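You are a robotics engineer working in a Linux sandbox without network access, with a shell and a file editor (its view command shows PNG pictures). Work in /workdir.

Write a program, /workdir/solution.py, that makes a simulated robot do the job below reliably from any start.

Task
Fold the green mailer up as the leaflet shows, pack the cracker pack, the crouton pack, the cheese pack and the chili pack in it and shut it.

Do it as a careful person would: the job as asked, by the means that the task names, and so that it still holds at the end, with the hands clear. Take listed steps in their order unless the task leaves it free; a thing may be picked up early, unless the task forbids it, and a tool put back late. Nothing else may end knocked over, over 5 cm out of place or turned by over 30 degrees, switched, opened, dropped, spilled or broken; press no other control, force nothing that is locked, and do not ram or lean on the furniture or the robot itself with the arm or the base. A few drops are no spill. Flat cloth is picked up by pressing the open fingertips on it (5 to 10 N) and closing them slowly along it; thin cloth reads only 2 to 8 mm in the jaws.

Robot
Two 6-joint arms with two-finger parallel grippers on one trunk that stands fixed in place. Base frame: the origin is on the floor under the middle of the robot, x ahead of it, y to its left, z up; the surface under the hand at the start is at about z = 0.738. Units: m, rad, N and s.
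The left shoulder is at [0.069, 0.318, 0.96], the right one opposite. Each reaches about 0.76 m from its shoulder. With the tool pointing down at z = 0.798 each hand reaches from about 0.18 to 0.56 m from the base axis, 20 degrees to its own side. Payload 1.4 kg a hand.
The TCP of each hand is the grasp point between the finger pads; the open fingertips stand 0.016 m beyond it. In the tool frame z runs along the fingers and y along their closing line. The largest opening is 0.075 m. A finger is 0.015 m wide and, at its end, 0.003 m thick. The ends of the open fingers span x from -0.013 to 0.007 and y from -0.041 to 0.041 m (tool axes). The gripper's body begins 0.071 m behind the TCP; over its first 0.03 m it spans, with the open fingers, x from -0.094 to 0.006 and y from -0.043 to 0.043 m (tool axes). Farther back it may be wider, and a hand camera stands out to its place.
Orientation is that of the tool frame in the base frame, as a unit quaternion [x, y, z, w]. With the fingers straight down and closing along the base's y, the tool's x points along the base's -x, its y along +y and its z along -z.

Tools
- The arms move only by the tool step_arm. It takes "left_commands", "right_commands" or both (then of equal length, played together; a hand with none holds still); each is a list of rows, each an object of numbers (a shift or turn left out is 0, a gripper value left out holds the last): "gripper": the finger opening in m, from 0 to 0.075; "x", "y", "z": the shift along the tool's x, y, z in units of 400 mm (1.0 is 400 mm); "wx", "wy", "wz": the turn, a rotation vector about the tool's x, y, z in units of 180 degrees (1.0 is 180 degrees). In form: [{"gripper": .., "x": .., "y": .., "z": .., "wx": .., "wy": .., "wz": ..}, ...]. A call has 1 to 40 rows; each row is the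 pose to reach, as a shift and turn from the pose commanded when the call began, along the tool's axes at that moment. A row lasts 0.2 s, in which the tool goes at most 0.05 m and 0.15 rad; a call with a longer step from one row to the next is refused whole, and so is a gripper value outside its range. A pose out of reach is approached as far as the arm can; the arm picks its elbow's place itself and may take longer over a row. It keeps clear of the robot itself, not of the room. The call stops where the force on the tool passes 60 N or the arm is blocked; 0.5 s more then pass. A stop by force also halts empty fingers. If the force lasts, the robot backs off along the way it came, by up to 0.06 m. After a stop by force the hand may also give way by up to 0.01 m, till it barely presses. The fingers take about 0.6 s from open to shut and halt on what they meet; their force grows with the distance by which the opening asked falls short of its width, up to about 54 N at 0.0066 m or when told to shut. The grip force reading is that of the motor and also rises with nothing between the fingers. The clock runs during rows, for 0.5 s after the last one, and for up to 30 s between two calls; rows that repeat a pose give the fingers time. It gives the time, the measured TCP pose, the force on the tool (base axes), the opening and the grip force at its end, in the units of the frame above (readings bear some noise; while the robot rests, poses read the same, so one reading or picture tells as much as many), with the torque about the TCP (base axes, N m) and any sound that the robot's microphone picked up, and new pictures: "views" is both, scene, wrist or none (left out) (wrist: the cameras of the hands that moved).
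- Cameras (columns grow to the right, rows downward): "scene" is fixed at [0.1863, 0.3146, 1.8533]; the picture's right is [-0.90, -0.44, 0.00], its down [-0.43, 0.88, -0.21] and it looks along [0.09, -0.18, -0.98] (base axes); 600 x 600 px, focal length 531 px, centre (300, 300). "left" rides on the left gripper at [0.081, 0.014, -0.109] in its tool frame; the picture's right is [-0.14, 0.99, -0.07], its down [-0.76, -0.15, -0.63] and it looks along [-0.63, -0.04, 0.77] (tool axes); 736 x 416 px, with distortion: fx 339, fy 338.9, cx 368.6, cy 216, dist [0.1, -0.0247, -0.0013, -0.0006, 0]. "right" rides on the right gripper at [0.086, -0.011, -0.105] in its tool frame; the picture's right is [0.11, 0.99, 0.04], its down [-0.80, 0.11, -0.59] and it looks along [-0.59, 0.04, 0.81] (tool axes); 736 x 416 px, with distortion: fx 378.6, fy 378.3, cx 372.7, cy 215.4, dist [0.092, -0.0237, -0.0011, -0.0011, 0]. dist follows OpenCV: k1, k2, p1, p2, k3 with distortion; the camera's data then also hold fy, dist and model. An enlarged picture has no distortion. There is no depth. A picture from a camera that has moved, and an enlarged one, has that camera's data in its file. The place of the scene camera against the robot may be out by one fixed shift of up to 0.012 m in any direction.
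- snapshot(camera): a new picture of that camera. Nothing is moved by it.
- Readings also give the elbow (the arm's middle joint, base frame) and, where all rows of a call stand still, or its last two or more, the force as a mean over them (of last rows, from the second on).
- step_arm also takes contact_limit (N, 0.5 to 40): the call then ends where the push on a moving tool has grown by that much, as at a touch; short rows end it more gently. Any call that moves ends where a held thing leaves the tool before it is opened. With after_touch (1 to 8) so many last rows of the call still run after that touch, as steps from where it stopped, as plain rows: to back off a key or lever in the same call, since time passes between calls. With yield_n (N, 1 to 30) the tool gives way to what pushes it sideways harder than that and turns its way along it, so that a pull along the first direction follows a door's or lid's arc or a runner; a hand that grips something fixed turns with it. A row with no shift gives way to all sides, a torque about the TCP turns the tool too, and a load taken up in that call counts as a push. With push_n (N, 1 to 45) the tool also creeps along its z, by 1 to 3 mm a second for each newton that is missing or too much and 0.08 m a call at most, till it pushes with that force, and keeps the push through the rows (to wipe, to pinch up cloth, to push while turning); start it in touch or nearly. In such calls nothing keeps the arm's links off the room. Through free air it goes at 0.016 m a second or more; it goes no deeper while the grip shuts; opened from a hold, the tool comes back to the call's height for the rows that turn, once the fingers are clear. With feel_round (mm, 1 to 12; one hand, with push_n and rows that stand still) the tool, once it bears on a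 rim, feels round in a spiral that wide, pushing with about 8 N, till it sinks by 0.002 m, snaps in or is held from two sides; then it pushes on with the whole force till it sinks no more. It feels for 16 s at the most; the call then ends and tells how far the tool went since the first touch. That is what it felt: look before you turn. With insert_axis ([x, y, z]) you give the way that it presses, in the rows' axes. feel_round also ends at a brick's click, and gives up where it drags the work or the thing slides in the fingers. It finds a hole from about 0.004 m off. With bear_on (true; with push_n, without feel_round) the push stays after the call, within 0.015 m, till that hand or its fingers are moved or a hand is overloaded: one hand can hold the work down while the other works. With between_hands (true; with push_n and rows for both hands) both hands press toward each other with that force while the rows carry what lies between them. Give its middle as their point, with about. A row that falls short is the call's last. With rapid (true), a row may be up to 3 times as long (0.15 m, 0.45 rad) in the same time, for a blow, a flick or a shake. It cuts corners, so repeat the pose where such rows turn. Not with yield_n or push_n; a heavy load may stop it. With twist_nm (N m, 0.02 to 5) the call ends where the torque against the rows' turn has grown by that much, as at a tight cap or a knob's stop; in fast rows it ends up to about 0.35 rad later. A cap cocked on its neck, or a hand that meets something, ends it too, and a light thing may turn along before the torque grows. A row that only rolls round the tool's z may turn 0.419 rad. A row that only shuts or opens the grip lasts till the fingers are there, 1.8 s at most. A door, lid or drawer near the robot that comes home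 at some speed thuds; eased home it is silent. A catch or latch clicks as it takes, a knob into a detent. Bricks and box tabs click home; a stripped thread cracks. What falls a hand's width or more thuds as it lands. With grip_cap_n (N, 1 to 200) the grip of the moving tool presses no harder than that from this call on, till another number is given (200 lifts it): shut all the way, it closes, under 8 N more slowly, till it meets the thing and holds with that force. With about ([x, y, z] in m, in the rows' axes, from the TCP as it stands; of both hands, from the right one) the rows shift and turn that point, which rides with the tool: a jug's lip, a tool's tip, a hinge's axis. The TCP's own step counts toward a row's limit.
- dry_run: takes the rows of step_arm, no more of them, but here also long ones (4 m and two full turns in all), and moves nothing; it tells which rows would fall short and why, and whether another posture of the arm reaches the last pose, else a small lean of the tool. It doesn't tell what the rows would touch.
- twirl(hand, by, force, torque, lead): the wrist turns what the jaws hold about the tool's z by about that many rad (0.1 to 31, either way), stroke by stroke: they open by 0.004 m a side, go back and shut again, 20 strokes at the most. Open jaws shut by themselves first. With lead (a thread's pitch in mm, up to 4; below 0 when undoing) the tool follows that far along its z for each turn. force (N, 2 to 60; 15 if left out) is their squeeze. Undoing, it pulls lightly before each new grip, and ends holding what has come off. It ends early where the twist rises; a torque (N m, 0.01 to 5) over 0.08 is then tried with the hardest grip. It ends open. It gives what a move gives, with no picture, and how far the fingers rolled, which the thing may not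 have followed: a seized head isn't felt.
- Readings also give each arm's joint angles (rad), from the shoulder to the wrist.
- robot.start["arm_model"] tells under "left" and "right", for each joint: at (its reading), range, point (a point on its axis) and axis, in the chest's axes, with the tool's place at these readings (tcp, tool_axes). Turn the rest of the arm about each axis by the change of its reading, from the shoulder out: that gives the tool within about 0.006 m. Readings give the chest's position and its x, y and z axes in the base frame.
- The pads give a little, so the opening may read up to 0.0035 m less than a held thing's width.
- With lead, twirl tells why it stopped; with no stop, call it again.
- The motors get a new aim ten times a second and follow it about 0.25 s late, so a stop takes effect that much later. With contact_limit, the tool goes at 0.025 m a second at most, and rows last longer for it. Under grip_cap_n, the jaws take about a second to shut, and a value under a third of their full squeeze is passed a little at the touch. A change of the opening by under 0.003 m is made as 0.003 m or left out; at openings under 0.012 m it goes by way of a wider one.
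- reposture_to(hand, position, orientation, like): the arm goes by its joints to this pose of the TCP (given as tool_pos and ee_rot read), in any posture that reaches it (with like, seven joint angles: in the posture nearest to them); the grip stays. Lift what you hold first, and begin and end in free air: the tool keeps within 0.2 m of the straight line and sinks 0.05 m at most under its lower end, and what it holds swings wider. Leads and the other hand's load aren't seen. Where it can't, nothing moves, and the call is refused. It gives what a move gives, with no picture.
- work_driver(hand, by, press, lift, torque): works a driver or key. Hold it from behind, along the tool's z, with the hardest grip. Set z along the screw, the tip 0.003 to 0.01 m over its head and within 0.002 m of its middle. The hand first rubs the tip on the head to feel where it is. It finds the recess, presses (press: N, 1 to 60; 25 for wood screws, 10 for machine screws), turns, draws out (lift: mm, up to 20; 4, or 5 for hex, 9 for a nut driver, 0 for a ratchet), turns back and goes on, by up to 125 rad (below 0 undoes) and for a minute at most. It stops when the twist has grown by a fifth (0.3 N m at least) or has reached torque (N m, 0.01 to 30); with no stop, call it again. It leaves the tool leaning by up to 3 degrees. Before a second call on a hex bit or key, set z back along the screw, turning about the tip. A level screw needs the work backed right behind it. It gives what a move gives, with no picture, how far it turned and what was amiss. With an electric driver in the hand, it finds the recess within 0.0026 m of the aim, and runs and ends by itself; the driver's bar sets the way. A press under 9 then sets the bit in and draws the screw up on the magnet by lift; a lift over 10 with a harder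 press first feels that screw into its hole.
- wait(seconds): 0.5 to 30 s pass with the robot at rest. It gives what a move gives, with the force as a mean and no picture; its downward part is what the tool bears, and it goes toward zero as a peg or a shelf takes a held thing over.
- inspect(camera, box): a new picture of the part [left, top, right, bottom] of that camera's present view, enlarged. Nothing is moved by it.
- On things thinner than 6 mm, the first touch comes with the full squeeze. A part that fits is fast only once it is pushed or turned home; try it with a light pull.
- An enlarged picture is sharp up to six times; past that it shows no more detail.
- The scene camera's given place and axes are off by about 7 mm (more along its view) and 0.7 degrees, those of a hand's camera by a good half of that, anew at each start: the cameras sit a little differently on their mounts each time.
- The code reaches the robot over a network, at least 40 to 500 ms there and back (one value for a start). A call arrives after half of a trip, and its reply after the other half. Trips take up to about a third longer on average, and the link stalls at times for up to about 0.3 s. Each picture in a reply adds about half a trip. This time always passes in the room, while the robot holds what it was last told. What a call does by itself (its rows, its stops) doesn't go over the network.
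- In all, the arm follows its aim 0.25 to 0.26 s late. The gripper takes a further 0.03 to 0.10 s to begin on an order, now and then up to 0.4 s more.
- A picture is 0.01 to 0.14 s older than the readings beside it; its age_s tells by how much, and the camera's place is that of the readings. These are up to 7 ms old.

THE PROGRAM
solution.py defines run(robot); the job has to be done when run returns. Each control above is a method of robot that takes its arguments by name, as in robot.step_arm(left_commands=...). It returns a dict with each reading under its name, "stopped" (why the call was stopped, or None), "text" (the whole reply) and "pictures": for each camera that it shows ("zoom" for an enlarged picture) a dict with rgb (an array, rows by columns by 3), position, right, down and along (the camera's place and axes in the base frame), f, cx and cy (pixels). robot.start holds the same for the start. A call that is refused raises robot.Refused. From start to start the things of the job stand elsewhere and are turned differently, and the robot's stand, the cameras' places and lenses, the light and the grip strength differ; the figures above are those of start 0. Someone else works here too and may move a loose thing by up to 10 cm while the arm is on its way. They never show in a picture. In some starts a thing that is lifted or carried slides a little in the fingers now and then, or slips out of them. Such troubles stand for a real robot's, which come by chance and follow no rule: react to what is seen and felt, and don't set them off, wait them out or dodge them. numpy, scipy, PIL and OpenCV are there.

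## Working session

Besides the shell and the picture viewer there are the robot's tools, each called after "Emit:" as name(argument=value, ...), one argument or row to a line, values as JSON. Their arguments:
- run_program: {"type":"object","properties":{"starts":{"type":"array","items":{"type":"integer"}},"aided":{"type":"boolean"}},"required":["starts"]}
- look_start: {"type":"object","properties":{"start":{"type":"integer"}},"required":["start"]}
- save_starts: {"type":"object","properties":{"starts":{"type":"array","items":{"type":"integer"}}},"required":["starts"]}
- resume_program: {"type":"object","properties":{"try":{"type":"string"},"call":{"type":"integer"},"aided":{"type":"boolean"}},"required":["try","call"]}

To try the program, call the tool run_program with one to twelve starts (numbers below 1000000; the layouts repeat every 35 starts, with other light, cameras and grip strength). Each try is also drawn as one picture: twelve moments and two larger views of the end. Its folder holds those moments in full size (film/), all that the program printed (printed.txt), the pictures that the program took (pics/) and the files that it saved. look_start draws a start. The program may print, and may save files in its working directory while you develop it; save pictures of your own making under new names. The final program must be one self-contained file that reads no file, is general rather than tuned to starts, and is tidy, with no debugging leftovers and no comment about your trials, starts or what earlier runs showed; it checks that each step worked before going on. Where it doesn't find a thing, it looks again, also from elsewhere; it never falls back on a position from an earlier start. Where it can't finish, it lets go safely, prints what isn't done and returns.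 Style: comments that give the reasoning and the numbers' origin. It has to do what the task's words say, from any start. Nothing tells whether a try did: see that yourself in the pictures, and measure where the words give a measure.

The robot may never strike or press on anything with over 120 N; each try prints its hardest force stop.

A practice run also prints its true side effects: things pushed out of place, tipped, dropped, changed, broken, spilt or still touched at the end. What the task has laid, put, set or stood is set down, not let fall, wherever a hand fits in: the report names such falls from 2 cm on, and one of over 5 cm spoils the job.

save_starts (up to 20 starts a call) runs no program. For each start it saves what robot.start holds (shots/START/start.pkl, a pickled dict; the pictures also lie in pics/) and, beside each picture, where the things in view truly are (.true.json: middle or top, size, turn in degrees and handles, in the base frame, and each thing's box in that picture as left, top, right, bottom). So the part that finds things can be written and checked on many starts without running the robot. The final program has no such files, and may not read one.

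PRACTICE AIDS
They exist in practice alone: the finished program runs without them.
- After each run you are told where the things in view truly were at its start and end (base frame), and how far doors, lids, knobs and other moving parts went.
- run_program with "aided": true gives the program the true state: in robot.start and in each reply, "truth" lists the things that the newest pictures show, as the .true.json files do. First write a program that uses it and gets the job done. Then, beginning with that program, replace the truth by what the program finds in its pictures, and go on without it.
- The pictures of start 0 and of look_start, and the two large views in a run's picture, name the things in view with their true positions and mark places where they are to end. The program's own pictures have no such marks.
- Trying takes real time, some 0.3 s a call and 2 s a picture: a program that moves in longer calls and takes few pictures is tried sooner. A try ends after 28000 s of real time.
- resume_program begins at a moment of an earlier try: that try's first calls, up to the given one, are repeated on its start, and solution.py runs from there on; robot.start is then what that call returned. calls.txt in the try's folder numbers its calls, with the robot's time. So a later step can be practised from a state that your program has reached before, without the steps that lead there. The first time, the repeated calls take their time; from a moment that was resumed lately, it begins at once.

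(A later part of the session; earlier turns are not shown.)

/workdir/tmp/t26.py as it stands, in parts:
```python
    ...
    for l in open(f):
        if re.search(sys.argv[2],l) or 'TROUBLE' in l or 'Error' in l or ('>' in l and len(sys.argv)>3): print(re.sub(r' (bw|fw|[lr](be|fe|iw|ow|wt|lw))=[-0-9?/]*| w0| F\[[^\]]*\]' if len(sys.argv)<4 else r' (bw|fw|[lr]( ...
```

```bash
cd /workdir && cat src/d_fold.py
```

```text
# ---------------------------------------------------------------- folding

# Postures of the hand that holds: its lean, how far that is toward the lid, and its roll.
LOW, LEANING, HIGH, STEEP, OUTWARD = (50, 0, 0), (40, 0, 0), (29, 0, 0), (20, 0, 90), (37, 0, 90)
BOARD_GRIP = 50


class Crease:
    """The circle about a crease, in the mailer's frame: out along the flat panel, then up."""

    def __init__(self, centre, out, length, up=UP):
        self.centre, self.out, self.up = np.array(centre, float), np.array(out, float), up
        self.length = length

    def along(self, angle):
        return cos(angle) * self.out + sin(angle) * self.up

    def at(self, angle, radius, behind=0.0):
        return self.centre + radius * self.along(angle) - behind * self.along(angle + 90)

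    def angle_of(self, point):
        way = point - self.centre
        return (heading((way @ self.out, way @ self.up)) + 90) % 360 - 90

    def push(self, angle, radius, rest=0.0):
        """The force that folds it this far from where it rests. A new crease is a spring for 13
        degrees, a folded one for more; past that it yields at 1.2 N mm per mm of its length."""
        share = np.clip((angle - rest) / (13 + 0.8 * rest), 0, 1)
        return 1.2 * self.length / radius * share * self.along(angle + 90)


def front_crease(x):
    return Crease((x, -64, 1.5), (0, -1, 0), 200)


class Folder(Bench):
    """Folds the tray. Card springs back by nearly half, so what has to stand by itself is
    folded well past its place; and the light blank is held down for every fold."""

    def look(self, sides=(LEFT, RIGHT), target=None, also=(), earlier=(), **ranges):
        """Measures where the mailer stands and the named creases, each within its range."""
        self.withdraw(target, sides)
        return self.measure([*earlier, *map(self.rig.view, sides)], also, **ranges)

    def measure(self, views, also=(), **ranges):
        ranges = {name.replace("_", " "): span for name, span in ranges.items()}
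        angles = [dict(zip(ranges, values)) for values in product(
            *(np.arange(low, high + 1, 3.0 * len(ranges)) for low, high in ranges.values()))]

        def fit(mailer):
            mailer = mailer.scanned(views, angles, 4).fitted(views, STANCE + tuple(ranges) + also, (8, 4))
            return mailer.scanned(views, angles, 2).fitted(views, STANCE + tuple(ranges) + also, (4, 2))

        fits = [fit(self.mailer)]
        # A true fit leaves a doubt of 0.1 at most. With more, the mailer may have been moved.
        if fits[0].doubt(views) > 0.13:
            stances = [{name: self.mailer[name] + d for name, d in zip(STANCE, by)}
                       for by in product(range(-120, 121, 30), range(-120, 121, 30), range(-40, 41, 20))]
            fits.append(fit(self.mailer.scanned(views, stances, 12).fitted(views, STANCE, (12, 8))))
        self.mailer = min(fits, key=lambda mailer: mailer.mismatch(views))
        return views

    def square(self, x):
        """The stance square before the robot at this distance, or as near as the table allows."""
        ahead, aside, _ = self.table.ahead
        return dict(x=max(x, 68 + (self.table.edge + 100 * abs(aside)) / ahead), y=0, yaw=-90)

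    def hold_down(self, side, point, posture, press=20, tilt=0):
        """Presses the board down at this point, the hand leaning out of the other's way."""
        lean, toward, roll = side * np.array(posture)
        axes = rx(tilt) @ rz(toward) @ ry(lean) @ downward(roll - toward - 90)
        for _ in range(4):
            aim = self.mailer.aim((*point, BOARD), axes, pace=10)
            self.come_down(side, *[replace(aim, force=-f * UP) for f in (0, 3, press)], height=110)
            self.look([-side])
            if np.linalg.norm(self.mailer.at(*point, BOARD) - aim.tip) < 20:
                return
            self.let_go(side)
            self.look()
        raise Trouble("the mailer won't stay under the hand that holds it")

    def pinch(self, side):
        """Shuts the fingers where they are; tells whether there is board between them."""
        arm = self.arms[side]
        self.rig.go(side, *[replace(arm.aim, grip=0)] * 2, grip_cap_n=BOARD_GRIP)
        return 0.8 < arm.width < 8

    def let_go(self, side):
        arm = self.arms[side]
        if 0.8 < arm.width < 20:
            eased = Aim(*arm.place())
            self.rig.go(side, eased, replace(eased, grip=25))
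        if arm.aim.tip[2] < self.mailer["z"] + 150:
            self.lift_off(side, 110 * UP)
        self.withdraw(sides=[side])

    def braced(self, side, *aims, **options):
        """Leads a hand through its aims while the other, which holds the mailer, pushes back:
        the mailer slides under less than a third of the force that presses it down."""
        hold = self.arms[-side].aim
        backing = [replace(hold, force=hold.force * UP - aim.force * (0.7, 0.7, 0)) for aim in aims]
        return self.rig.move({side: aims, -side: backing}, **options)

    def grip(self, side, aim_at, lead=0, **ranges):
        """Grips a raised panel at aim_at(), coming the last lead mm along the fingers. After a
        miss, it measures the mailer anew."""
        for _ in range(3):
            ready = replace(aim_at(), grip=36 + lead / 4, pace=10)
            before = ready.shifted(-lead * ready.axes[:, 2])
            self.come_down(side, before, ready, height=65 - lead / 2)
            if self.pinch(side):
                return
            self.rig.go(side, ready, before)
            self.let_go(side)
            self.look([side], **ranges)
        raise Trouble("the mailer won't be gripped")

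    def prise(self, side, crease, radius, rest, axes):
        """Lifts a panel that lies (nearly) flat, so that it keeps a gap to get under.

        No finger fits under it. The jaws open, and the outer finger's pad, which grips twice as
        well as its back, pushes on the edge toward the crease and takes it up by friction."""
        def aim(angle, push=6.0, down=0.0, back=0):
            force = bool(push) * crease.push(angle, radius, rest) - push * crease.along(angle)
            return self.mailer.aim(crease.at(angle, radius + back) - pad - depth * UP, axes,
                                   force - down * UP, grip=74, pace=6)

        axes = turn(np.radians(5) * np.cross(UP, crease.out)) @ axes   # the other finger clears
        pad = 37 * axes[:, 1] * np.sign(axes[:, 1] @ crease.out)
        depth = crease.at(rest, radius)[2]
        self.come_down(side, *[aim(rest, 0, 2.5, 7)] * 3, height=45)
        self.braced(side, *[aim(rest, down=down) for down in (2.5, 1, 1)],
                    *map(aim, np.arange(rest + 4, 50, 4)), aim(50), aim(50, 0))
        self.lift_off(side, self.mailer.axes @ (35 * crease.out + 30 * UP))

    def tip_up(self, side, crease, angle):
        """Starts a crease that is too stiff to be prised. The other hand holds the panel down,
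        and this one, which grips the mailer, tips all the rest up about the crease."""
        def aim(tilt, share=0):
            spin = turn(np.radians(tilt) * self.mailer.axes @ np.cross(crease.out, UP))
            return replace(level, tip=pivot + spin @ (level.tip - pivot), axes=spin @ level.axes,
                           force=self.mailer.axes @ crease.push(tilt, lever) * share)

        level, pivot = self.arms[side].aim, self.mailer.at(*crease.centre)
        lever = (self.mailer.local(level.tip) - crease.centre) @ crease.out
        while angle > 35 and self.arms[side].margin(aim(angle, 1)) < 0:
            angle -= 2
        rest = 0.6 * (angle - 12)
        self.rig.go(side, *[aim(tilt, 1) for tilt in np.linspace(0, angle, 8)], *[aim(angle, 1)] * 4,
                    aim((angle + rest) / 2, 0.5), aim(rest + 3))
        self.lift_off(-side, self.mailer.axes @ (70 * -side, 0, 70))
        self.rig.go(side, *map(aim, np.linspace(rest, 0, 4)))
        for hand in (-side, side):
            self.let_go(hand)

    def fold_over(self, side, crease, radius, axes, opening, rest, goal):
        """Pushes a panel that stands off the table over to the goal: with the side of the shut
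        fingers or, if they have an opening, with the outer one's pad."""
        def aim(a, point, force, pace):
            grip = opening * np.interp(a, (45, 95), (1, 0.4))
            tipped = rx(np.interp(a, (25, 55), (-tilt, 0)))
            return self.mailer.aim(point - (grip / 2 or -3) * tipped @ crease.out, tipped @ axes, force,
                                   grip=grip, pace=pace)

        def under(a, back=0):
            """The fingertip hangs past the edge, and pushes against it while it could slip."""
            against = np.interp(a, (35, 65), (2 + crease.length / radius, 0)) * (rest < 45)
            force = crease.push(a, radius, rest) - against * crease.along(a)
            return aim(a, crease.at(a, radius) + (1 + back) * crease.out + depth * axes[:, 2],
                       force * (not back), 10)

        def over(a, gain=1.0):
            return aim(a, crease.at(a, lever, 1.5), gain * crease.push(a, lever, rest), 8)

        # Where the edge lies under 60 mm from the robot's chest, the hand tilts away from that.
        tilt = np.clip((CHEST + 60 - self.mailer.at(*crease.at(rest, radius))[0]) / 1.5, 0, 9)
        lever = radius - 16
        depth = min(crease.at(rest, radius)[2] - opening * sin(tilt), 16)
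        before = under(rest, 9 + 0.2 * rest - tilt / 2)
        if not self.come_down(side, before, before, *map(under, np.arange(rest, 85, 10)),
                              *[over(a, 0.8) for a in np.linspace(95, goal, 6)], height=45):
            return
        # The arm is a soft spring, so the force is trimmed till the fingertip is where it belongs.
        gain = 0.8
        for _ in range(3):
            reached = crease.angle_of(self.mailer.local(self.arms[side].place()[0]))
            lag = np.radians(crease.angle_of(self.mailer.local(over(goal).tip)) - reached) * lever
            gain = np.clip(gain + 0.3 * lag / np.linalg.norm(crease.push(goal, lever)), 0, 3)
            self.rig.go(side, *[over(goal, gain)] * 5)
        self.rig.go(side, *[over(a, gain * share) for a, share in ((goal - 20, 0.6), (100, 0.2))],
                    under(70, 12), under(70, 20).shifted(35 * UP, pace=30))

    def stand_up(self, name, side, hold, fold, wanted, goals, also=(), target=None):
        """Holds the blank by hold() and folds a panel by fold(rest, goal), till it stands at the
        wanted angle by itself. If the farthest goal leaves it short, later steps draw it upright."""
        goal, held = goals[0], None
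        for _ in range(10):
            if not held:
                hold()
                held = copy(self.mailer)
            rest = self.mailer[name]
            if rest > 58:
                goal = min(goal + 1.6 * (wanted + 3 - rest), goals[1])
            self.look([side], target, also, fold(rest, goal) or (), **{name: (0, 110)})
            if self.mailer[name] >= (wanted if goal < goals[1] else 58):
                self.let_go(-side)
                return
            if self.mailer.off(held) > 25:      # it has slid under the hand
                self.let_go(-side)
                self.look(also=also)
                held = None
        raise Trouble(f"the {name} won't stay folded")

    def back_ear(self, side):
        def fold(rest, goal):
            # From 11 degrees on, its edge stands high enough for a fingertip to pass under.
            if rest > 11:
                self.fold_over(side, crease, 59.5, ry(15 * side) @ axes, 0, rest, goal)
            else:
                self.prise(side, crease, 59.5, max(rest, 0), axes)
            # Only a camera inside the crease's line sees the upright ear against the table.
            inside = self.mailer.at(80 * side, 190 - self.mailer["x"], 0)[1]
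            self.rig.go(side, *[self.outlook(side, target, inside)] * 2)
            return [self.rig.view(side)]

        crease = Crease((100 * side, 86, 1.5), (side, 0, 0), 59)
        # On a far table the hands reach only if they lean toward the robot.
        tilt = np.interp(self.mailer["x"], (380, 500), (0, 31))
        axes, target = rx(tilt) @ downward(-90), self.mailer.at(*crease.at(100, 60))
        # The second time, the holding hand has to keep clear of the ear that stands already.
        point, posture = ((0, 86), LEANING) if side == LEFT else ((-55, 86), STEEP)
        hold = partial(self.hold_down, -side, point, posture, tilt=tilt)
        self.stand_up(SIDE_NAME[side] + " back ear", side, hold, fold, 80, (155, 168), target=target)
        self.draw_blank()

    def ear_aim(self, side, angle, lean, press=0, corner=False, **more):
        """The grip on a back ear with the back wall at this angle, leaning toward the robot.

        Its middle is 56 mm from the crease and 52 degrees ahead of the wall. At the upright
        wall, only a grip on the ear's upper corner leaves the front ear room to come down."""
        radius, ahead = (66, 35) if corner else (56, 52)
        crease = Crease((100 * side, 64, 1.5), (0, 1, 0), 200)
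        axes = rx(lean) @ downward(-90)
        tip = crease.at(angle + ahead, radius) + axes @ (4, 0, 12)
        return self.mailer.aim(tip, axes, -press * UP, pace=7, **more)

    def ear_lean(self, angle):
        """The least lean at which both hands reach, and keep their sloping side off the lid."""
        for lean in np.arange(np.clip(angle - 52, -15, 29), 30, 3):
            if all(arm.margin(self.ear_aim(side, angle, lean, corner=angle > 25).shifted(up * UP)) > 0.1
                   for side, arm in self.arms.items() for up in (0, 110)):
                break
        return lean

    def wall_handle(self):
        angle = self.mailer["front wall"]
        return self.mailer.aim(front_crease(-35).at(angle, 41), rx(90 - angle) @ ry(-32) @ downward(180),
                               pace=8)

    def draw_to(self, stance, tolerance, handle, also=()):
        """Draws the mailer to a stance by the grip handle(), if it is more than that far off."""
        for _ in range(3):
            if self.mailer.off(self.mailer.but(stance)) < tolerance:
                return
            self.come_down(LEFT, replace(handle(), grip=36), height=55)
            if self.pinch(LEFT):
                lifted = replace(handle(), force=2 * UP)
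                self.mailer = self.mailer.but(stance)
                self.rig.go(LEFT, lifted, replace(handle(), force=2 * UP), handle())
            self.let_go(LEFT)
            self.look(also=also)

    def draw_blank(self):
        """A standing ear is a handle for the way that pushes have left, or that the blank has slid."""
        stance = {name: self.goal[name] for name in STANCE}
        if self.mailer.off(self.goal) > 30:
            route = [self.mailer, self.mailer.but(stance)]
            if self.clear_way(route, route):
                self.look()
            lean = min(self.ear_lean(0) + 12, 29)       # which reaches 70 mm farther
            self.draw_to(stance, 30, partial(self.ear_aim, LEFT, 0, lean))

    def square_up(self, tolerance, x=WORK_X, also=("lid",)):
        self.draw_to(self.square(x), tolerance, self.wall_handle, also)

    def grip_wall(self, side, out, lean, press):
        """Holds the front wall upright: pushed outward even lightly, it would lose some fold."""
        def aim(angle=None, down=0):
            angle = angle or self.mailer["front wall"]
            axes = rx(90 - angle) @ ry(lean * side) @ downward(90 * side - 90)
            return self.mailer.aim(front_crease(out * side).at(angle, 37), axes, -down * UP, pace=10)

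        self.grip(side, aim, 25, front_wall=(30, 110))
        self.rig.go(side, aim(88), aim(88, press))

    def start_crease(self, name, side, crease, hold, take, angle):
        """Tips the mailer up by the hand on this side till the panel stays raised. It keeps 0.6
        of what it is folded past 12 degrees; half of it will do, less 3 for the soft arm."""
        for more in (0, 4, 7):
            self.hold_down(-side, *hold)
            take()
            self.tip_up(side, crease, angle + more)
            self.look(**{name: (0, 50)})
            if self.mailer[name] > (angle - 12) / 2 - 4:
                return
        raise Trouble(f"the {name} won't come off the table")

    def front_wall(self):
        def hold():
            self.draw_blank()
            self.hold_down(RIGHT, (8, 5), HIGH, 24)

        self.start_crease("front wall", LEFT, Crease((0, -64, 1.5), (0, 1, 0), 200), ((25, -80), OUTWARD),
                          partial(self.grip, LEFT, lambda: self.ear_aim(LEFT, 0, self.ear_lean(0))), 54)
        # With the jaws open, the hand stays 40 mm farther from the robot's chest.
        fold = partial(self.fold_over, LEFT, front_crease(-40), 62.4, ry(-25) @ downward(180), 74)
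        # Past 137 degrees its ears would meet the flat side walls.
        self.stand_up("front wall", LEFT, hold, fold, 75, (135, 137))

    def front_ear(self, side):
        """Sweeps the ear round against the standing wall, which the other hand grips."""
        def hold():
            self.grip_wall(-side, 25, 32, 10)
            self.mailer["front wall"] = 88
            self.look([side], also=("front wall",))

        def sweep(rest, goal):
            def aim(angle, share=1.0):
                return self.mailer.aim(crease.at(angle, 42, 5), axes,
                                       share * crease.push(angle, 42, rest), pace=9)

            stands, wall = self.mailer["front wall"], front_crease(100 * side)
            crease = Crease(wall.at(stands, 20), (side, 0, 0), 59, wall.along(stands + 90))
            # Leaning outward by 43 degrees sets the fingers' sloping edge upright.
            axes = rx(90 - stands) @ ry(43 * side) @ downward(90 * side - 90)
            self.come_down(side, *map(aim, np.linspace(rest - 24, goal, 15)), height=75)
            self.rig.go(side, *[aim(goal)] * 10)
            self.rig.go(side, *[aim(a, (a - 80) / 100) for a in np.linspace(goal, 60, 6)],
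                        aim(50).shifted(75 * UP, force=0 * UP, pace=30))

        self.stand_up(SIDE_NAME[side] + " front ear", side, hold, sweep, 80, (152, 180), ("front wall",))
        self.look(also=("front wall",))

    def lift_side(self, side):
        self.square_up(35, min(self.mailer["x"], WORK_X), ("front wall",))   # never toward the leaflet
        self.start_crease(SIDE_NAME[side] + " outer wall", -side,
                          Crease((103.2 * side, 0, 1.5), (-side, 0, 0), 130), ((130 * side, 20), LOW, 18),
                          partial(self.grip_wall, -side, 50, 40, 0), 45)

    def back_wall(self):
        """Both hands turn the back wall up by its ears, and the right one stays to hold it: with
        its ears in, this wall can't be folded past upright. False if an ear escaped them."""
        def both(*rows, **options):
            self.rig.move({side: [aim(side, *row) for row in rows] for side in self.arms}, **options)

        angle = start = min(self.mailer["back wall"], 80)
        while angle < 83:
            # A stroke turns the hands to a lean of 38 degrees, midway between front ears and lid.
            lean, aim = self.ear_lean(angle), partial(self.ear_aim, corner=angle > 25)
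            for side, arm in self.arms.items():
                ready = aim(side, angle, lean, grip=30)
                if angle == start:
                    self.come_down(side, ready, height=45)
                else:
                    loose = replace(arm.aim, force=0 * UP)
                    self.rig.go(side, loose, replace(loose, grip=30), ready, ready)
                if not self.pinch(side):
                    return False
                self.rig.go(side, aim(side, angle, lean, 4))
            # Once the lid is off the table, they lift the mailer to its place. Pressed, it would jam.
            if angle > 30 and self.mailer.off(self.mailer.but(self.square(WORK_X))) > 5:
                both(*[(angle, lean, -3)] * 2)
                self.mailer.update(self.square(WORK_X))
                both(*[(angle, lean, -3)] * 4)
            turns = np.linspace(0, min(38 - lean, 88 - angle), 6)
            both(*[(angle + a, lean + a, 4) for a in turns])
            angle, lean = angle + turns[-1], lean + turns[-1]
        # In a light grip the ears can turn, so they come down on the floor and don't tip it.
        for press, cap in ((7, 12), (5, BOARD_GRIP)):
            both(*[(91, lean + 93 - angle, press)] * 4, grip_cap_n=cap)
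        pinned = self.pin_ears()
        self.let_go(LEFT)
        self.look([LEFT], back_wall=(40, 95), front_wall=(70, 95))
        return pinned

    def ease_back(self, side, crease, gauge, start):
        """Turns a hand about the crease till the angle gauge(tip, axes) is 4 degrees less than at
        the joint readings start. Friction swallows small moves, so it goes by the readings."""
        arm, pivot = self.arms[side], self.mailer.at(*crease.centre)
        for _ in range(12):
            lack = wrap(gauge(*arm.place(start)) - 4 - gauge(*arm.place()))
            if abs(lack) < 0.8:
                break
            spin = turn(np.radians(np.clip(lack, -2, 2)) * self.mailer.axes @ np.cross(crease.out, UP))
            self.rig.go(side, *[replace(arm.aim, tip=pivot + spin @ (arm.aim.tip - pivot),
                                        axes=arm.aim.axes if arm.aim.grip else spin @ arm.aim.axes)] * 2)

    def pin_ears(self):
        """The right hand holds both walls: its rail bears the front ear down, and its fingertips
        grip the back one. A side wall closes only between walls at 85 to 90 degrees, so each is
        turned till its ears stand on the floor, at 92, and eased back from there."""
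        def aim(angle, press):
            # The rail's edge lies on the ear 22 mm from the wall: 64 mm from the wall's crease
            # and 20 degrees ahead of it.
            axes = rx(54) @ downward(-90)
            return self.mailer.aim(front.at(angle + 20, 64) - axes @ RAIL, axes,
                                   -press * front.along(min(angle, 90) + 10), grip=30, pace=5, at=RAIL)

        def by_rail(tip, axes):
            return front.angle_of(self.mailer.local(tip + axes @ RAIL))

        def by_grip(_, axes):
            return back.angle_of(back.centre + axes[:, 2] @ self.mailer.axes)

        front, back = front_crease(99), Crease((-100, 64, 1.5), (0, 1, 0), 200)
        arm, stands, upright = self.arms[RIGHT], self.mailer["front wall"], self.arms[LEFT].read
        loose = replace(arm.aim, force=0 * UP)
        self.rig.go(RIGHT, loose, replace(loose, grip=30), aim(stands, 0).shifted(8 * UP),
                    aim(stands, 7), aim(stands, 7), aim(97, 7), aim(97, 7))
        self.ease_back(RIGHT, front, by_rail, arm.read)
        self.ease_back(LEFT, back, by_grip, upright)
        return self.pinch(RIGHT)

    def roll_side(self, side):
        """Raises the outer wall, rolls the inner one over the ears and squeezes its tabs home.

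        The shut hand comes under the flap tilted, and opens as it lifts, so that its upper finger
        folds the inner wall over. Then it turns upright about the lower finger, which backs the
        outer wall, and slides down."""
        def aim(out, up, tilt, grip, inward, down, **more):
            axes = ry(tilt * side) @ rx(47) @ downward(-90)      # leaning clear of the lid
            tip = np.array([side * (103.2 + out), 25, up]) + side * grip / 2 * axes[:, 1]
            return self.mailer.aim(tip, axes, (-side * inward, 0, -down), grip=grip, pace=7, **more)

        def bear(opening, press):
            return aim(opening / 2 - 3.4 if opening < 10 else 2, 12, 0, opening, 0, press, at=RAIL)

        path = [aim(*row) for row in (
            (160, 12, 50, 0, 0, 0), (112, 12, 50, 0, 0.5, 0), (90, 55, 50, 0, 1, -0.8),
            (65, 62, 50, 36, 1.5, -0.5), (45, 50, 50, 60, 2, 0), (2, 48, 50, 60, 2.5, 1.5),
            (2, 48, 35, 50, 2.5, 2.5), (2, 46, 20, 45, 2, 3.5), (2, 35, 10, 42, 1.5, 3.5),
            (2, 20, 0, 42, 1.5, 2))]
        arm, clicks = self.arms[side], self.rig.clicks
        self.come_down(side, path[0], height=80)
        self.braced(side, *path, *[bear(42, 22)] * 3, bear(36, 15))
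        for press in (25, 30, 35):
            # The tabs scrape the floor and have to lift the inner wall by 2 mm, which the pads'
            # friction hinders. Each squeeze gains some; the double wall reads 9 mm at last.
            for _ in range(10):
                self.braced(side, *[bear(min(arm.width + 8, 30), 8)] * 3, *[bear(0, 8)] * 3,
                            *[bear(0, 3)] * 3, grip_cap_n=200)
                if arm.width < 10.5:
                    break
            self.braced(side, *[bear(0, press)] * 4, *[bear(20, press)] * 3, grip_cap_n=4)
            if self.rig.clicks > clicks:
                self.rig.go(side, bear(0, 10), bear(0, 10), grip_cap_n=BOARD_GRIP)
                self.mailer.update({f"{SIDE_NAME[side]} {part}": 90 for part in (
                    "outer wall", "wall top", "inner wall", "front ear", "back ear")})
                return True
        self.braced(side, *path[::-1])
        self.lift_off(side, 90 * UP)
        return False

    def loose_walls(self, *sides):
        return tuple(f"{SIDE_NAME[side]} {part}" for side in sides
                     for part in ("outer wall", "wall top", "inner wall"))

    def left_wall(self):
        """Sets the back wall up and locks it with the left wall, on which the left hand stays."""
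        for least in (82, 82, 81, 79):      # the cameras tell the walls' angles within 3 degrees
            self.look(also=self.loose_walls(LEFT, RIGHT) + ("front wall",), back_wall=(0, 75))
            if (self.back_wall() and min(self.mailer["front wall"], self.mailer["back wall"]) > least
                    and self.roll_side(LEFT)):
                self.mailer.update({"front wall": 88, "back wall": 88})
                self.let_go(RIGHT)
                return
            for side in self.arms:
                self.let_go(side)
        raise Trouble("the left wall's tabs won't click home")

    def right_wall(self):
        for _ in range(3):
            self.look([RIGHT], also=self.loose_walls(RIGHT)[1:] + ("lid",), right_outer_wall=(0, 60))
            if self.roll_side(RIGHT):
                for side in self.arms:
                    self.let_go(side)
                self.look(also=("lid",))
                return
        raise Trouble("the right wall's tabs won't click home")

    def fold_tray(self):
        self.back_ear(LEFT)
        self.back_ear(RIGHT)
        self.front_wall()
        self.front_ear(LEFT)
        self.front_ear(RIGHT)
        self.lift_side(LEFT)
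        self.lift_side(RIGHT)
        self.left_wall()
        self.right_wall()
```

View /workdir/runs/105_start118/film.png

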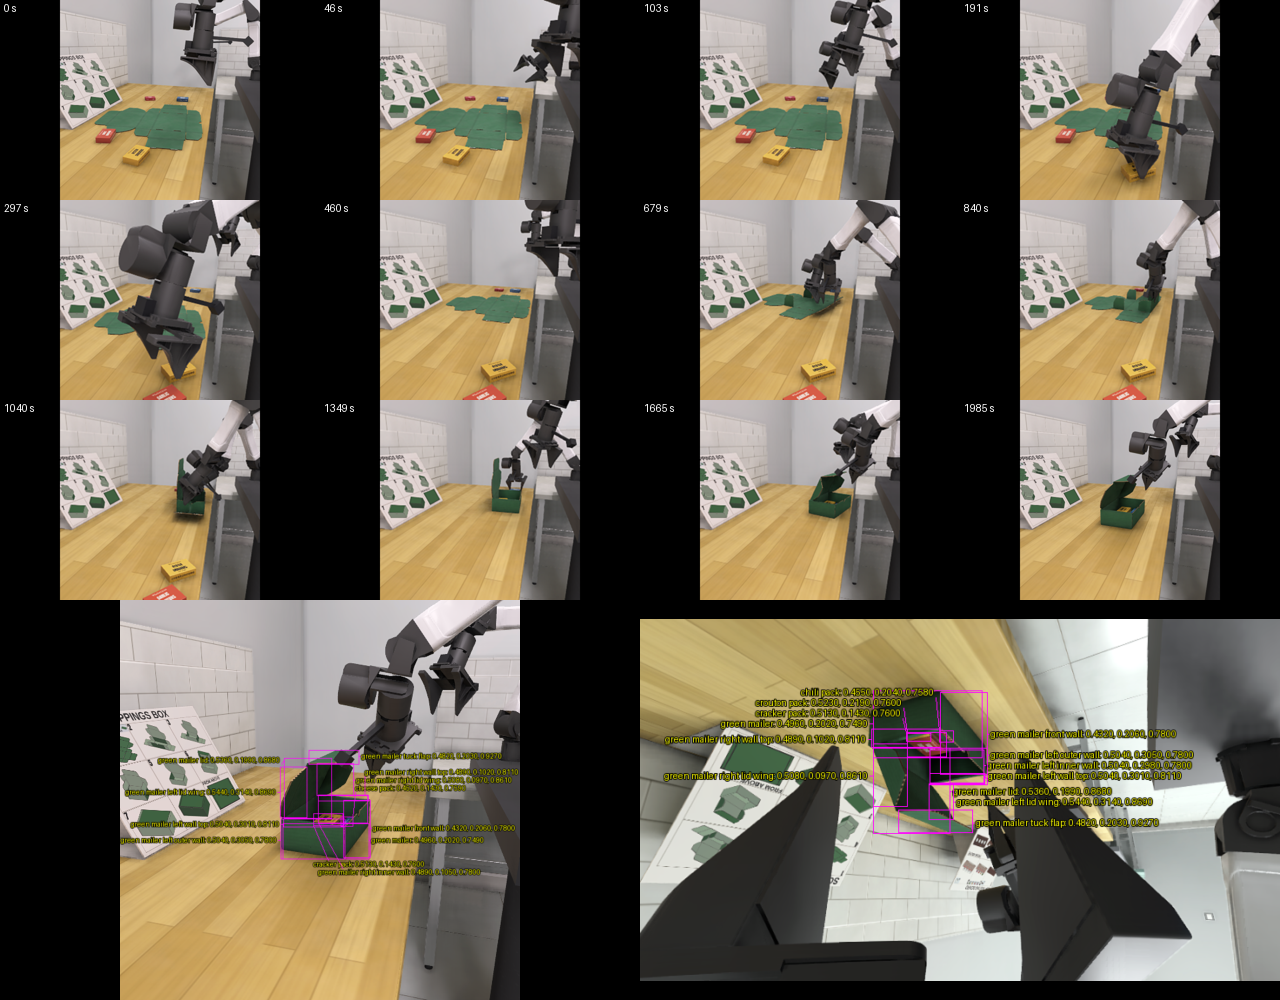

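```bash
cd /workdir && for d in $(ls -d runs/105_start* runs/100_start* runs/098_start* | sort -V); do echo "== ${d#runs/}"; grep -E 'shoehorn:19|tuck_in:12' $d/log.txt | head -4 | sed -E 's/ (bw|fw|[lr](be|fe|iw|ow|wt|lw))=[-0-9?\/]*//g; s/ w0//' | cut -c1-110; done 2>&1 | head -120
```

```text
== 098_start70
 #758 shoehorn:19 l tip[48 -49 52] off[3 6 4] F[-0.7 -1.1 -0.4] d(-5 -5 1) l=50 tf=108
 #765 tuck_in:12 r tip[68 -20 103] off[1 9 6] F[-2.1 -1.4 -11. ] d(-5 -5 1) l=69 tf=113
== 098_start71
 #810 shoehorn:19 l tip[50 -52 53] off[5 3 5] F[-1.2 -0.7 -0.7] d(16 11 -7) l=53 tf=107
 #817 tuck_in:12 r tip[66 -13 98] off[-1 15 2] F[0.9 -3.2 -5.7] d(16 11 -8) l=68 tf=116
== 098_start78
 #797 shoehorn:19 l tip[46 -52 51] off[1 3 3] F[0.2 0.1 -1.9] d(-7 -5 0) l=42 tf=103
 #804 tuck_in:12 r tip[61 -23 147] off[-6 5 50] F[-6.9 1.3 -19.5] d(-7 -4 -1) l=48 tf=96
 #832 shoehorn:19 l tip[52 -54 54] off[7 1 6] F[-0.5 0.6 -2.3] d(-6 -5 -0) l=61 tf=110
 #837 tuck_in:12 r tip[67 -16 102] off[0 12 5] F[-1.3 -1.7 -9.1] d(-6 -5 -0) l=69 tf=113
== 098_start79
 #829 shoehorn:19 l tip[48 -50 55] off[3 5 7] F[2.3 2. -4.6] d(13 13 -2) l=50 tf=109
 #835 tuck_in:12 r tip[68 -19 100] off[1 9 4] F[-1.2 -2.1 -9.2] d(13 13 -3) l=70 tf=111
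== 098_start81
 #800 shoehorn:19 l tip[49 -51 52] off[4 4 4] F[-0.2 -0.2 -1.3] d(-6 -0 0) l=51 tf=109
 #807 tuck_in:12 r tip[70 -20 100] off[3 9 3] F[-2. -1.5 -9.4] d(-6 -0 -1) l=70 tf=112
== 098_start85
== 098_start86
 #787 shoehorn:19 l tip[48 -53 51] off[3 2 3] F[0.6 0.8 -2.5] d(-19 -3 1) l=49 tf=111
 #794 tuck_in:12 r tip[70 -22 100] off[3 6 3] F[-2.3 -1.1 -9.7] d(-18 -2 -1) l=71 tf=113
== 098_start88
 #802 shoehorn:19 l tip[53 -50 53] off[8 5 5] F[-1.6 -0.9 -0.4] d(6 11 -5) l=57 tf=108
 #807 tuck_in:12 r tip[67 -15 96] off[0 14 -1] F[0.4 -2.7 -6.7] d(6 12 -6) l=72 tf=114
== 098_start89
 #796 shoehorn:19 l tip[53 -52 52] off[8 3 4] F[0.3 1. -2.5] d(4 -11 -1) l=55 tf=111
 #801 tuck_in:12 r tip[68 -17 104] off[1 11 7] F[-1.4 -2.1 -9.1] d(3 -10 -1) l=69 tf=113
== 098_start105
 #741 shoehorn:19 l tip[49 -53 53] off[4 2 5] F[-0.2 -0. -1.5] d(-5 -7 -0) l=50 tf=106
 #748 tuck_in:12 r tip[69 -32 92] off[2 -4 -4] F[-0.2 -0.8 -8. ] d(-5 -7 -0) l=77 tf=108
== 098_start107
 #837 shoehorn:19 l tip[52 -52 55] off[7 3 7] F[0. 0.9 -2.6] d(4 -4 -0) l=55 tf=109
 #843 tuck_in:12 r tip[67 -11 101] off[0 18 4] F[-0.4 -3. -7.7] d(4 -4 -0) l=66 tf=114
== 098_start108
 #794 shoehorn:19 l tip[48 -52 51] off[3 3 3] F[-0.6 -0.7 -0.7] d(1 9 -2) l=49 tf=106
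 #801 tuck_in:12 r tip[70 -21 99] off[3 7 2] F[-1.9 -1.6 -9.6] d(1 9 -2) l=69 tf=113
== 100_start85
 #830 shoehorn:19 l tip[51 -51 52] off[6 4 4] F[-1.8 -1.2 -0.2] d(-1 3 -0) l=52 tf=110
 #837 tuck_in:12 r tip[70 -18 101] off[3 10 5] F[-1.1 -2. -7.8] d(-1 3 -0) l=68 tf=113
== 100_start106
 #728 shoehorn:19 l tip[53 -52 52] off[8 3 4] F[-1.3 -0.3 -0.5] d(12 3 -3) l=52 tf=111
 #735 tuck_in:12 r tip[69 -23 102] off[2 6 5] F[-1.5 -1.7 -9.4] d(13 4 -4) l=71 tf=113
== 100_start109
 #818 shoehorn:19 l tip[50 -52 51] off[5 3 3] F[-0.4 0.1 -1.4] d(-15 -3 1) l=49 tf=110
 #825 tuck_in:12 r tip[68 -16 100] off[1 13 3] F[-2. -1.6 -9.9] d(-14 -3 1) l=70 tf=112
== 100_start110
== 100_start111
 #794 shoehorn:19 l tip[57 -52 57] off[12 3 9] F[-0.2 1.3 -3. ] d(-10 12 2) l=58 tf=107
 #798 tuck_in:12 r tip[68 -14 101] off[1 14 4] F[-1. -2.1 -8.2] d(-10 12 1) l=68 tf=113
== 100_start112
 #851 shoehorn:19 l tip[51 -48 54] off[6 7 6] F[0.1 0.6 -3. ] d(-10 -6 -1) l=58 tf=108
 #857 tuck_in:12 r tip[67 -18 101] off[0 10 4] F[-1.4 -1.2 -7.9] d(-10 -5 -2) l=70 tf=114
== 100_start114
== 100_start115
 #829 shoehorn:19 l tip[51 -49 51] off[6 6 3] F[-1.7 -1.6 0.7] d(-19 -2 3) l=51 tf=110
 #836 tuck_in:12 r tip[69 -23 99] off[2 6 2] F[-1.5 -1. -9.2] d(-18 -1 1) l=72 tf=112
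== 100_start117
 #804 shoehorn:19 l tip[46 -49 48] off[1 6 0] F[-0.4 -0.9 -0.2] d(4 -10 -1) l=46 tf=107
 #811 tuck_in:12 r tip[63 -47 103] off[-4 -18 6] F[0.5 1.6 -7.7] d(4 -9 -1) l=78 tf=109
== 100_start118
== 100_start122
 #1029 shoehorn:19 l tip[54 -51 55] off[9 4 7] F[-1.3 -0.3 -1.3] d(-7 3 1) l=58 tf=108
 #1034 tuck_in:12 r tip[68 -17 100] off[1 12 3] F[-0.9 -1.8 -8.5] d(-8 3 1) l=70 tf=113
== 100_start123
 #810 shoehorn:19 l tip[55 -53 54] off[10 2 6] F[-0.9 0.6 -1.9] d(7 4 -2) l=58 tf=108
 #817 tuck_in:12 r tip[67 -9 101] off[0 19 4] F[0.1 -3.2 -6.5] d(6 5 -3) l=65 tf=114
== 105_start110
 #816 shoehorn:19 l tip[47 -52 50] off[2 3 2] F[-0.3 -0.1 -1.3] d(-5 -2 -1) l=49 tf=112
 #823 tuck_in:12 r tip[68 -14 99] off[1 14 2] F[-1.1 -2. -8.1] d(-5 -2 -1) l=68 tf=113
== 105_start113
 #800 shoehorn:19 l tip[49 -50 51] off[4 5 3] F[-0.8 -0.8 -0.6] d(-4 1 1) l=50 tf=109
 #807 tuck_in:12 r tip[69 -13 99] off[2 16 2] F[-1.7 -2.3 -9.2] d(-4 2 1) l=68 tf=112
== 105_start114
 #811 shoehorn:19 l tip[48 -50 50] off[3 5 2] F[-1.2 -1.1 0.2] d(-4 -0 -0) l=50 tf=110
 #818 tuck_in:12 r tip[67 -13 100] off[0 16 3] F[-0.9 -2.8 -9.3] d(-4 -0 -0) l=69 tf=112
== 105_start116
 #742 shoehorn:19 l tip[52 -52 52] off[7 3 4] F[0.1 0.8 -2.3] d(-4 -1 -1) l=54 tf=110
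 #749 tuck_in:12 r tip[69 -19 102] off[2 9 5] F[-1.7 -1.9 -9.3] d(-3 -0 -1) l=69 tf=113
== 105_start118
 #889 shoehorn:19 l tip[50 -46 56] off[5 9 8] F[-0.4 -0.7 -2.1] d(-2 12 -6) l=53 tf=104
 #896 tuck_in:12 r tip[64 9 110] off[-3 38 14] F[-1.8 -4.8 -10.4] d(5 13 -12) l=53 tf=104
 #926 shoehorn:19 l tip[42 -47 51] off[-3 8 3] F[0.4 -1.2 -0.8] d(1 7 -11) l=24 tf=65
 #933 tuck_in:12 r tip[35 -15 142] off[-32 14 45] F[-1.9 -1. -15.8] d(-47 -12 10) l=27 tf=64
== 105_start119
 #804 shoehorn:19 l tip[51 -51 51] off[6 4 3] F[-1.5 -1.1 0.1] d(-3 -3 -0) l=50 tf=110
 #811 tuck_in:12 r tip[67 -16 99] off[0 13 2] F[-1.2 -1.7 -9.1] d(-3 -3 -0) l=69 tf=112
== 105_start120
 #808 shoehorn:19 l tip[52 -50 51] off[7 5 3] F[-2.3 -1.9 1.1] d(-5 -0 1) l=49 tf=107
 #815 tuck_in:12 r tip[69 -26 100] off[2 3 3] F[-1.7 -1.2 -9.8] d(-5 1 1) l=72 tf=111
== 105_start121
 #768 shoehorn:19 l tip[48 -51 49] off[3 4 1] F[-0.4 -0.3 -0.8] d(-1 -1 -0) l=47 tf=107
 #775 tuck_in:12 r tip[66 -35 100] off[-1 -7 3] F[-1.5 0.8 -9.3] d(-2 -1 -0) l=77 tf=110
== 105_start124
 #749 shoehorn:19 l tip[50 -52 52] off[5 3 4] F[-0.2 0.3 -1.8] d(-4 -2 -0) l=55 tf=110
 #755 tuck_in:12 r tip[66 -19 104] off[-1 9 7] F[-0.6 -2. -8.8] d(-4 -2 -1) l=68 tf=113
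== 105_start141
 #722 shoehorn:19 l tip[54 -51 54] off[9 4 6] F[-1.6 -0.6 -0.5] d(-3 -2 1) l=53 tf=109
 #729 tuck_in:12 r tip[69 -22 101] off[2 7 4] F[-1.8 -1.7 -9.7] d(-3 -1 1) l=71 tf=111
== 105_start142
 #865 shoehorn:19 l tip[48 -50 50] off[3 5 2] F[-1.2 -1.2 0. ] d(-3 -1 -1) l=48 tf=107
 #872 tuck_in:12 r tip[66 -44 97] off[-1 -15 0] F[-0.7 0.8 -9.5] d(-3 -1 -1) l=81 tf=107
== 105_start146
 #741 shoehorn:19 l tip[54 -53 53] off[9 2 5] F[-0.2 1. -2.3] d(3 -4 -1) l=58 tf=110
 #746 tuck_in:12 r tip[66 -16 103] off[-1 13 6] F[-1.7 -1.7 -9.3] d(3 -4 -1) l=67 tf=113
```

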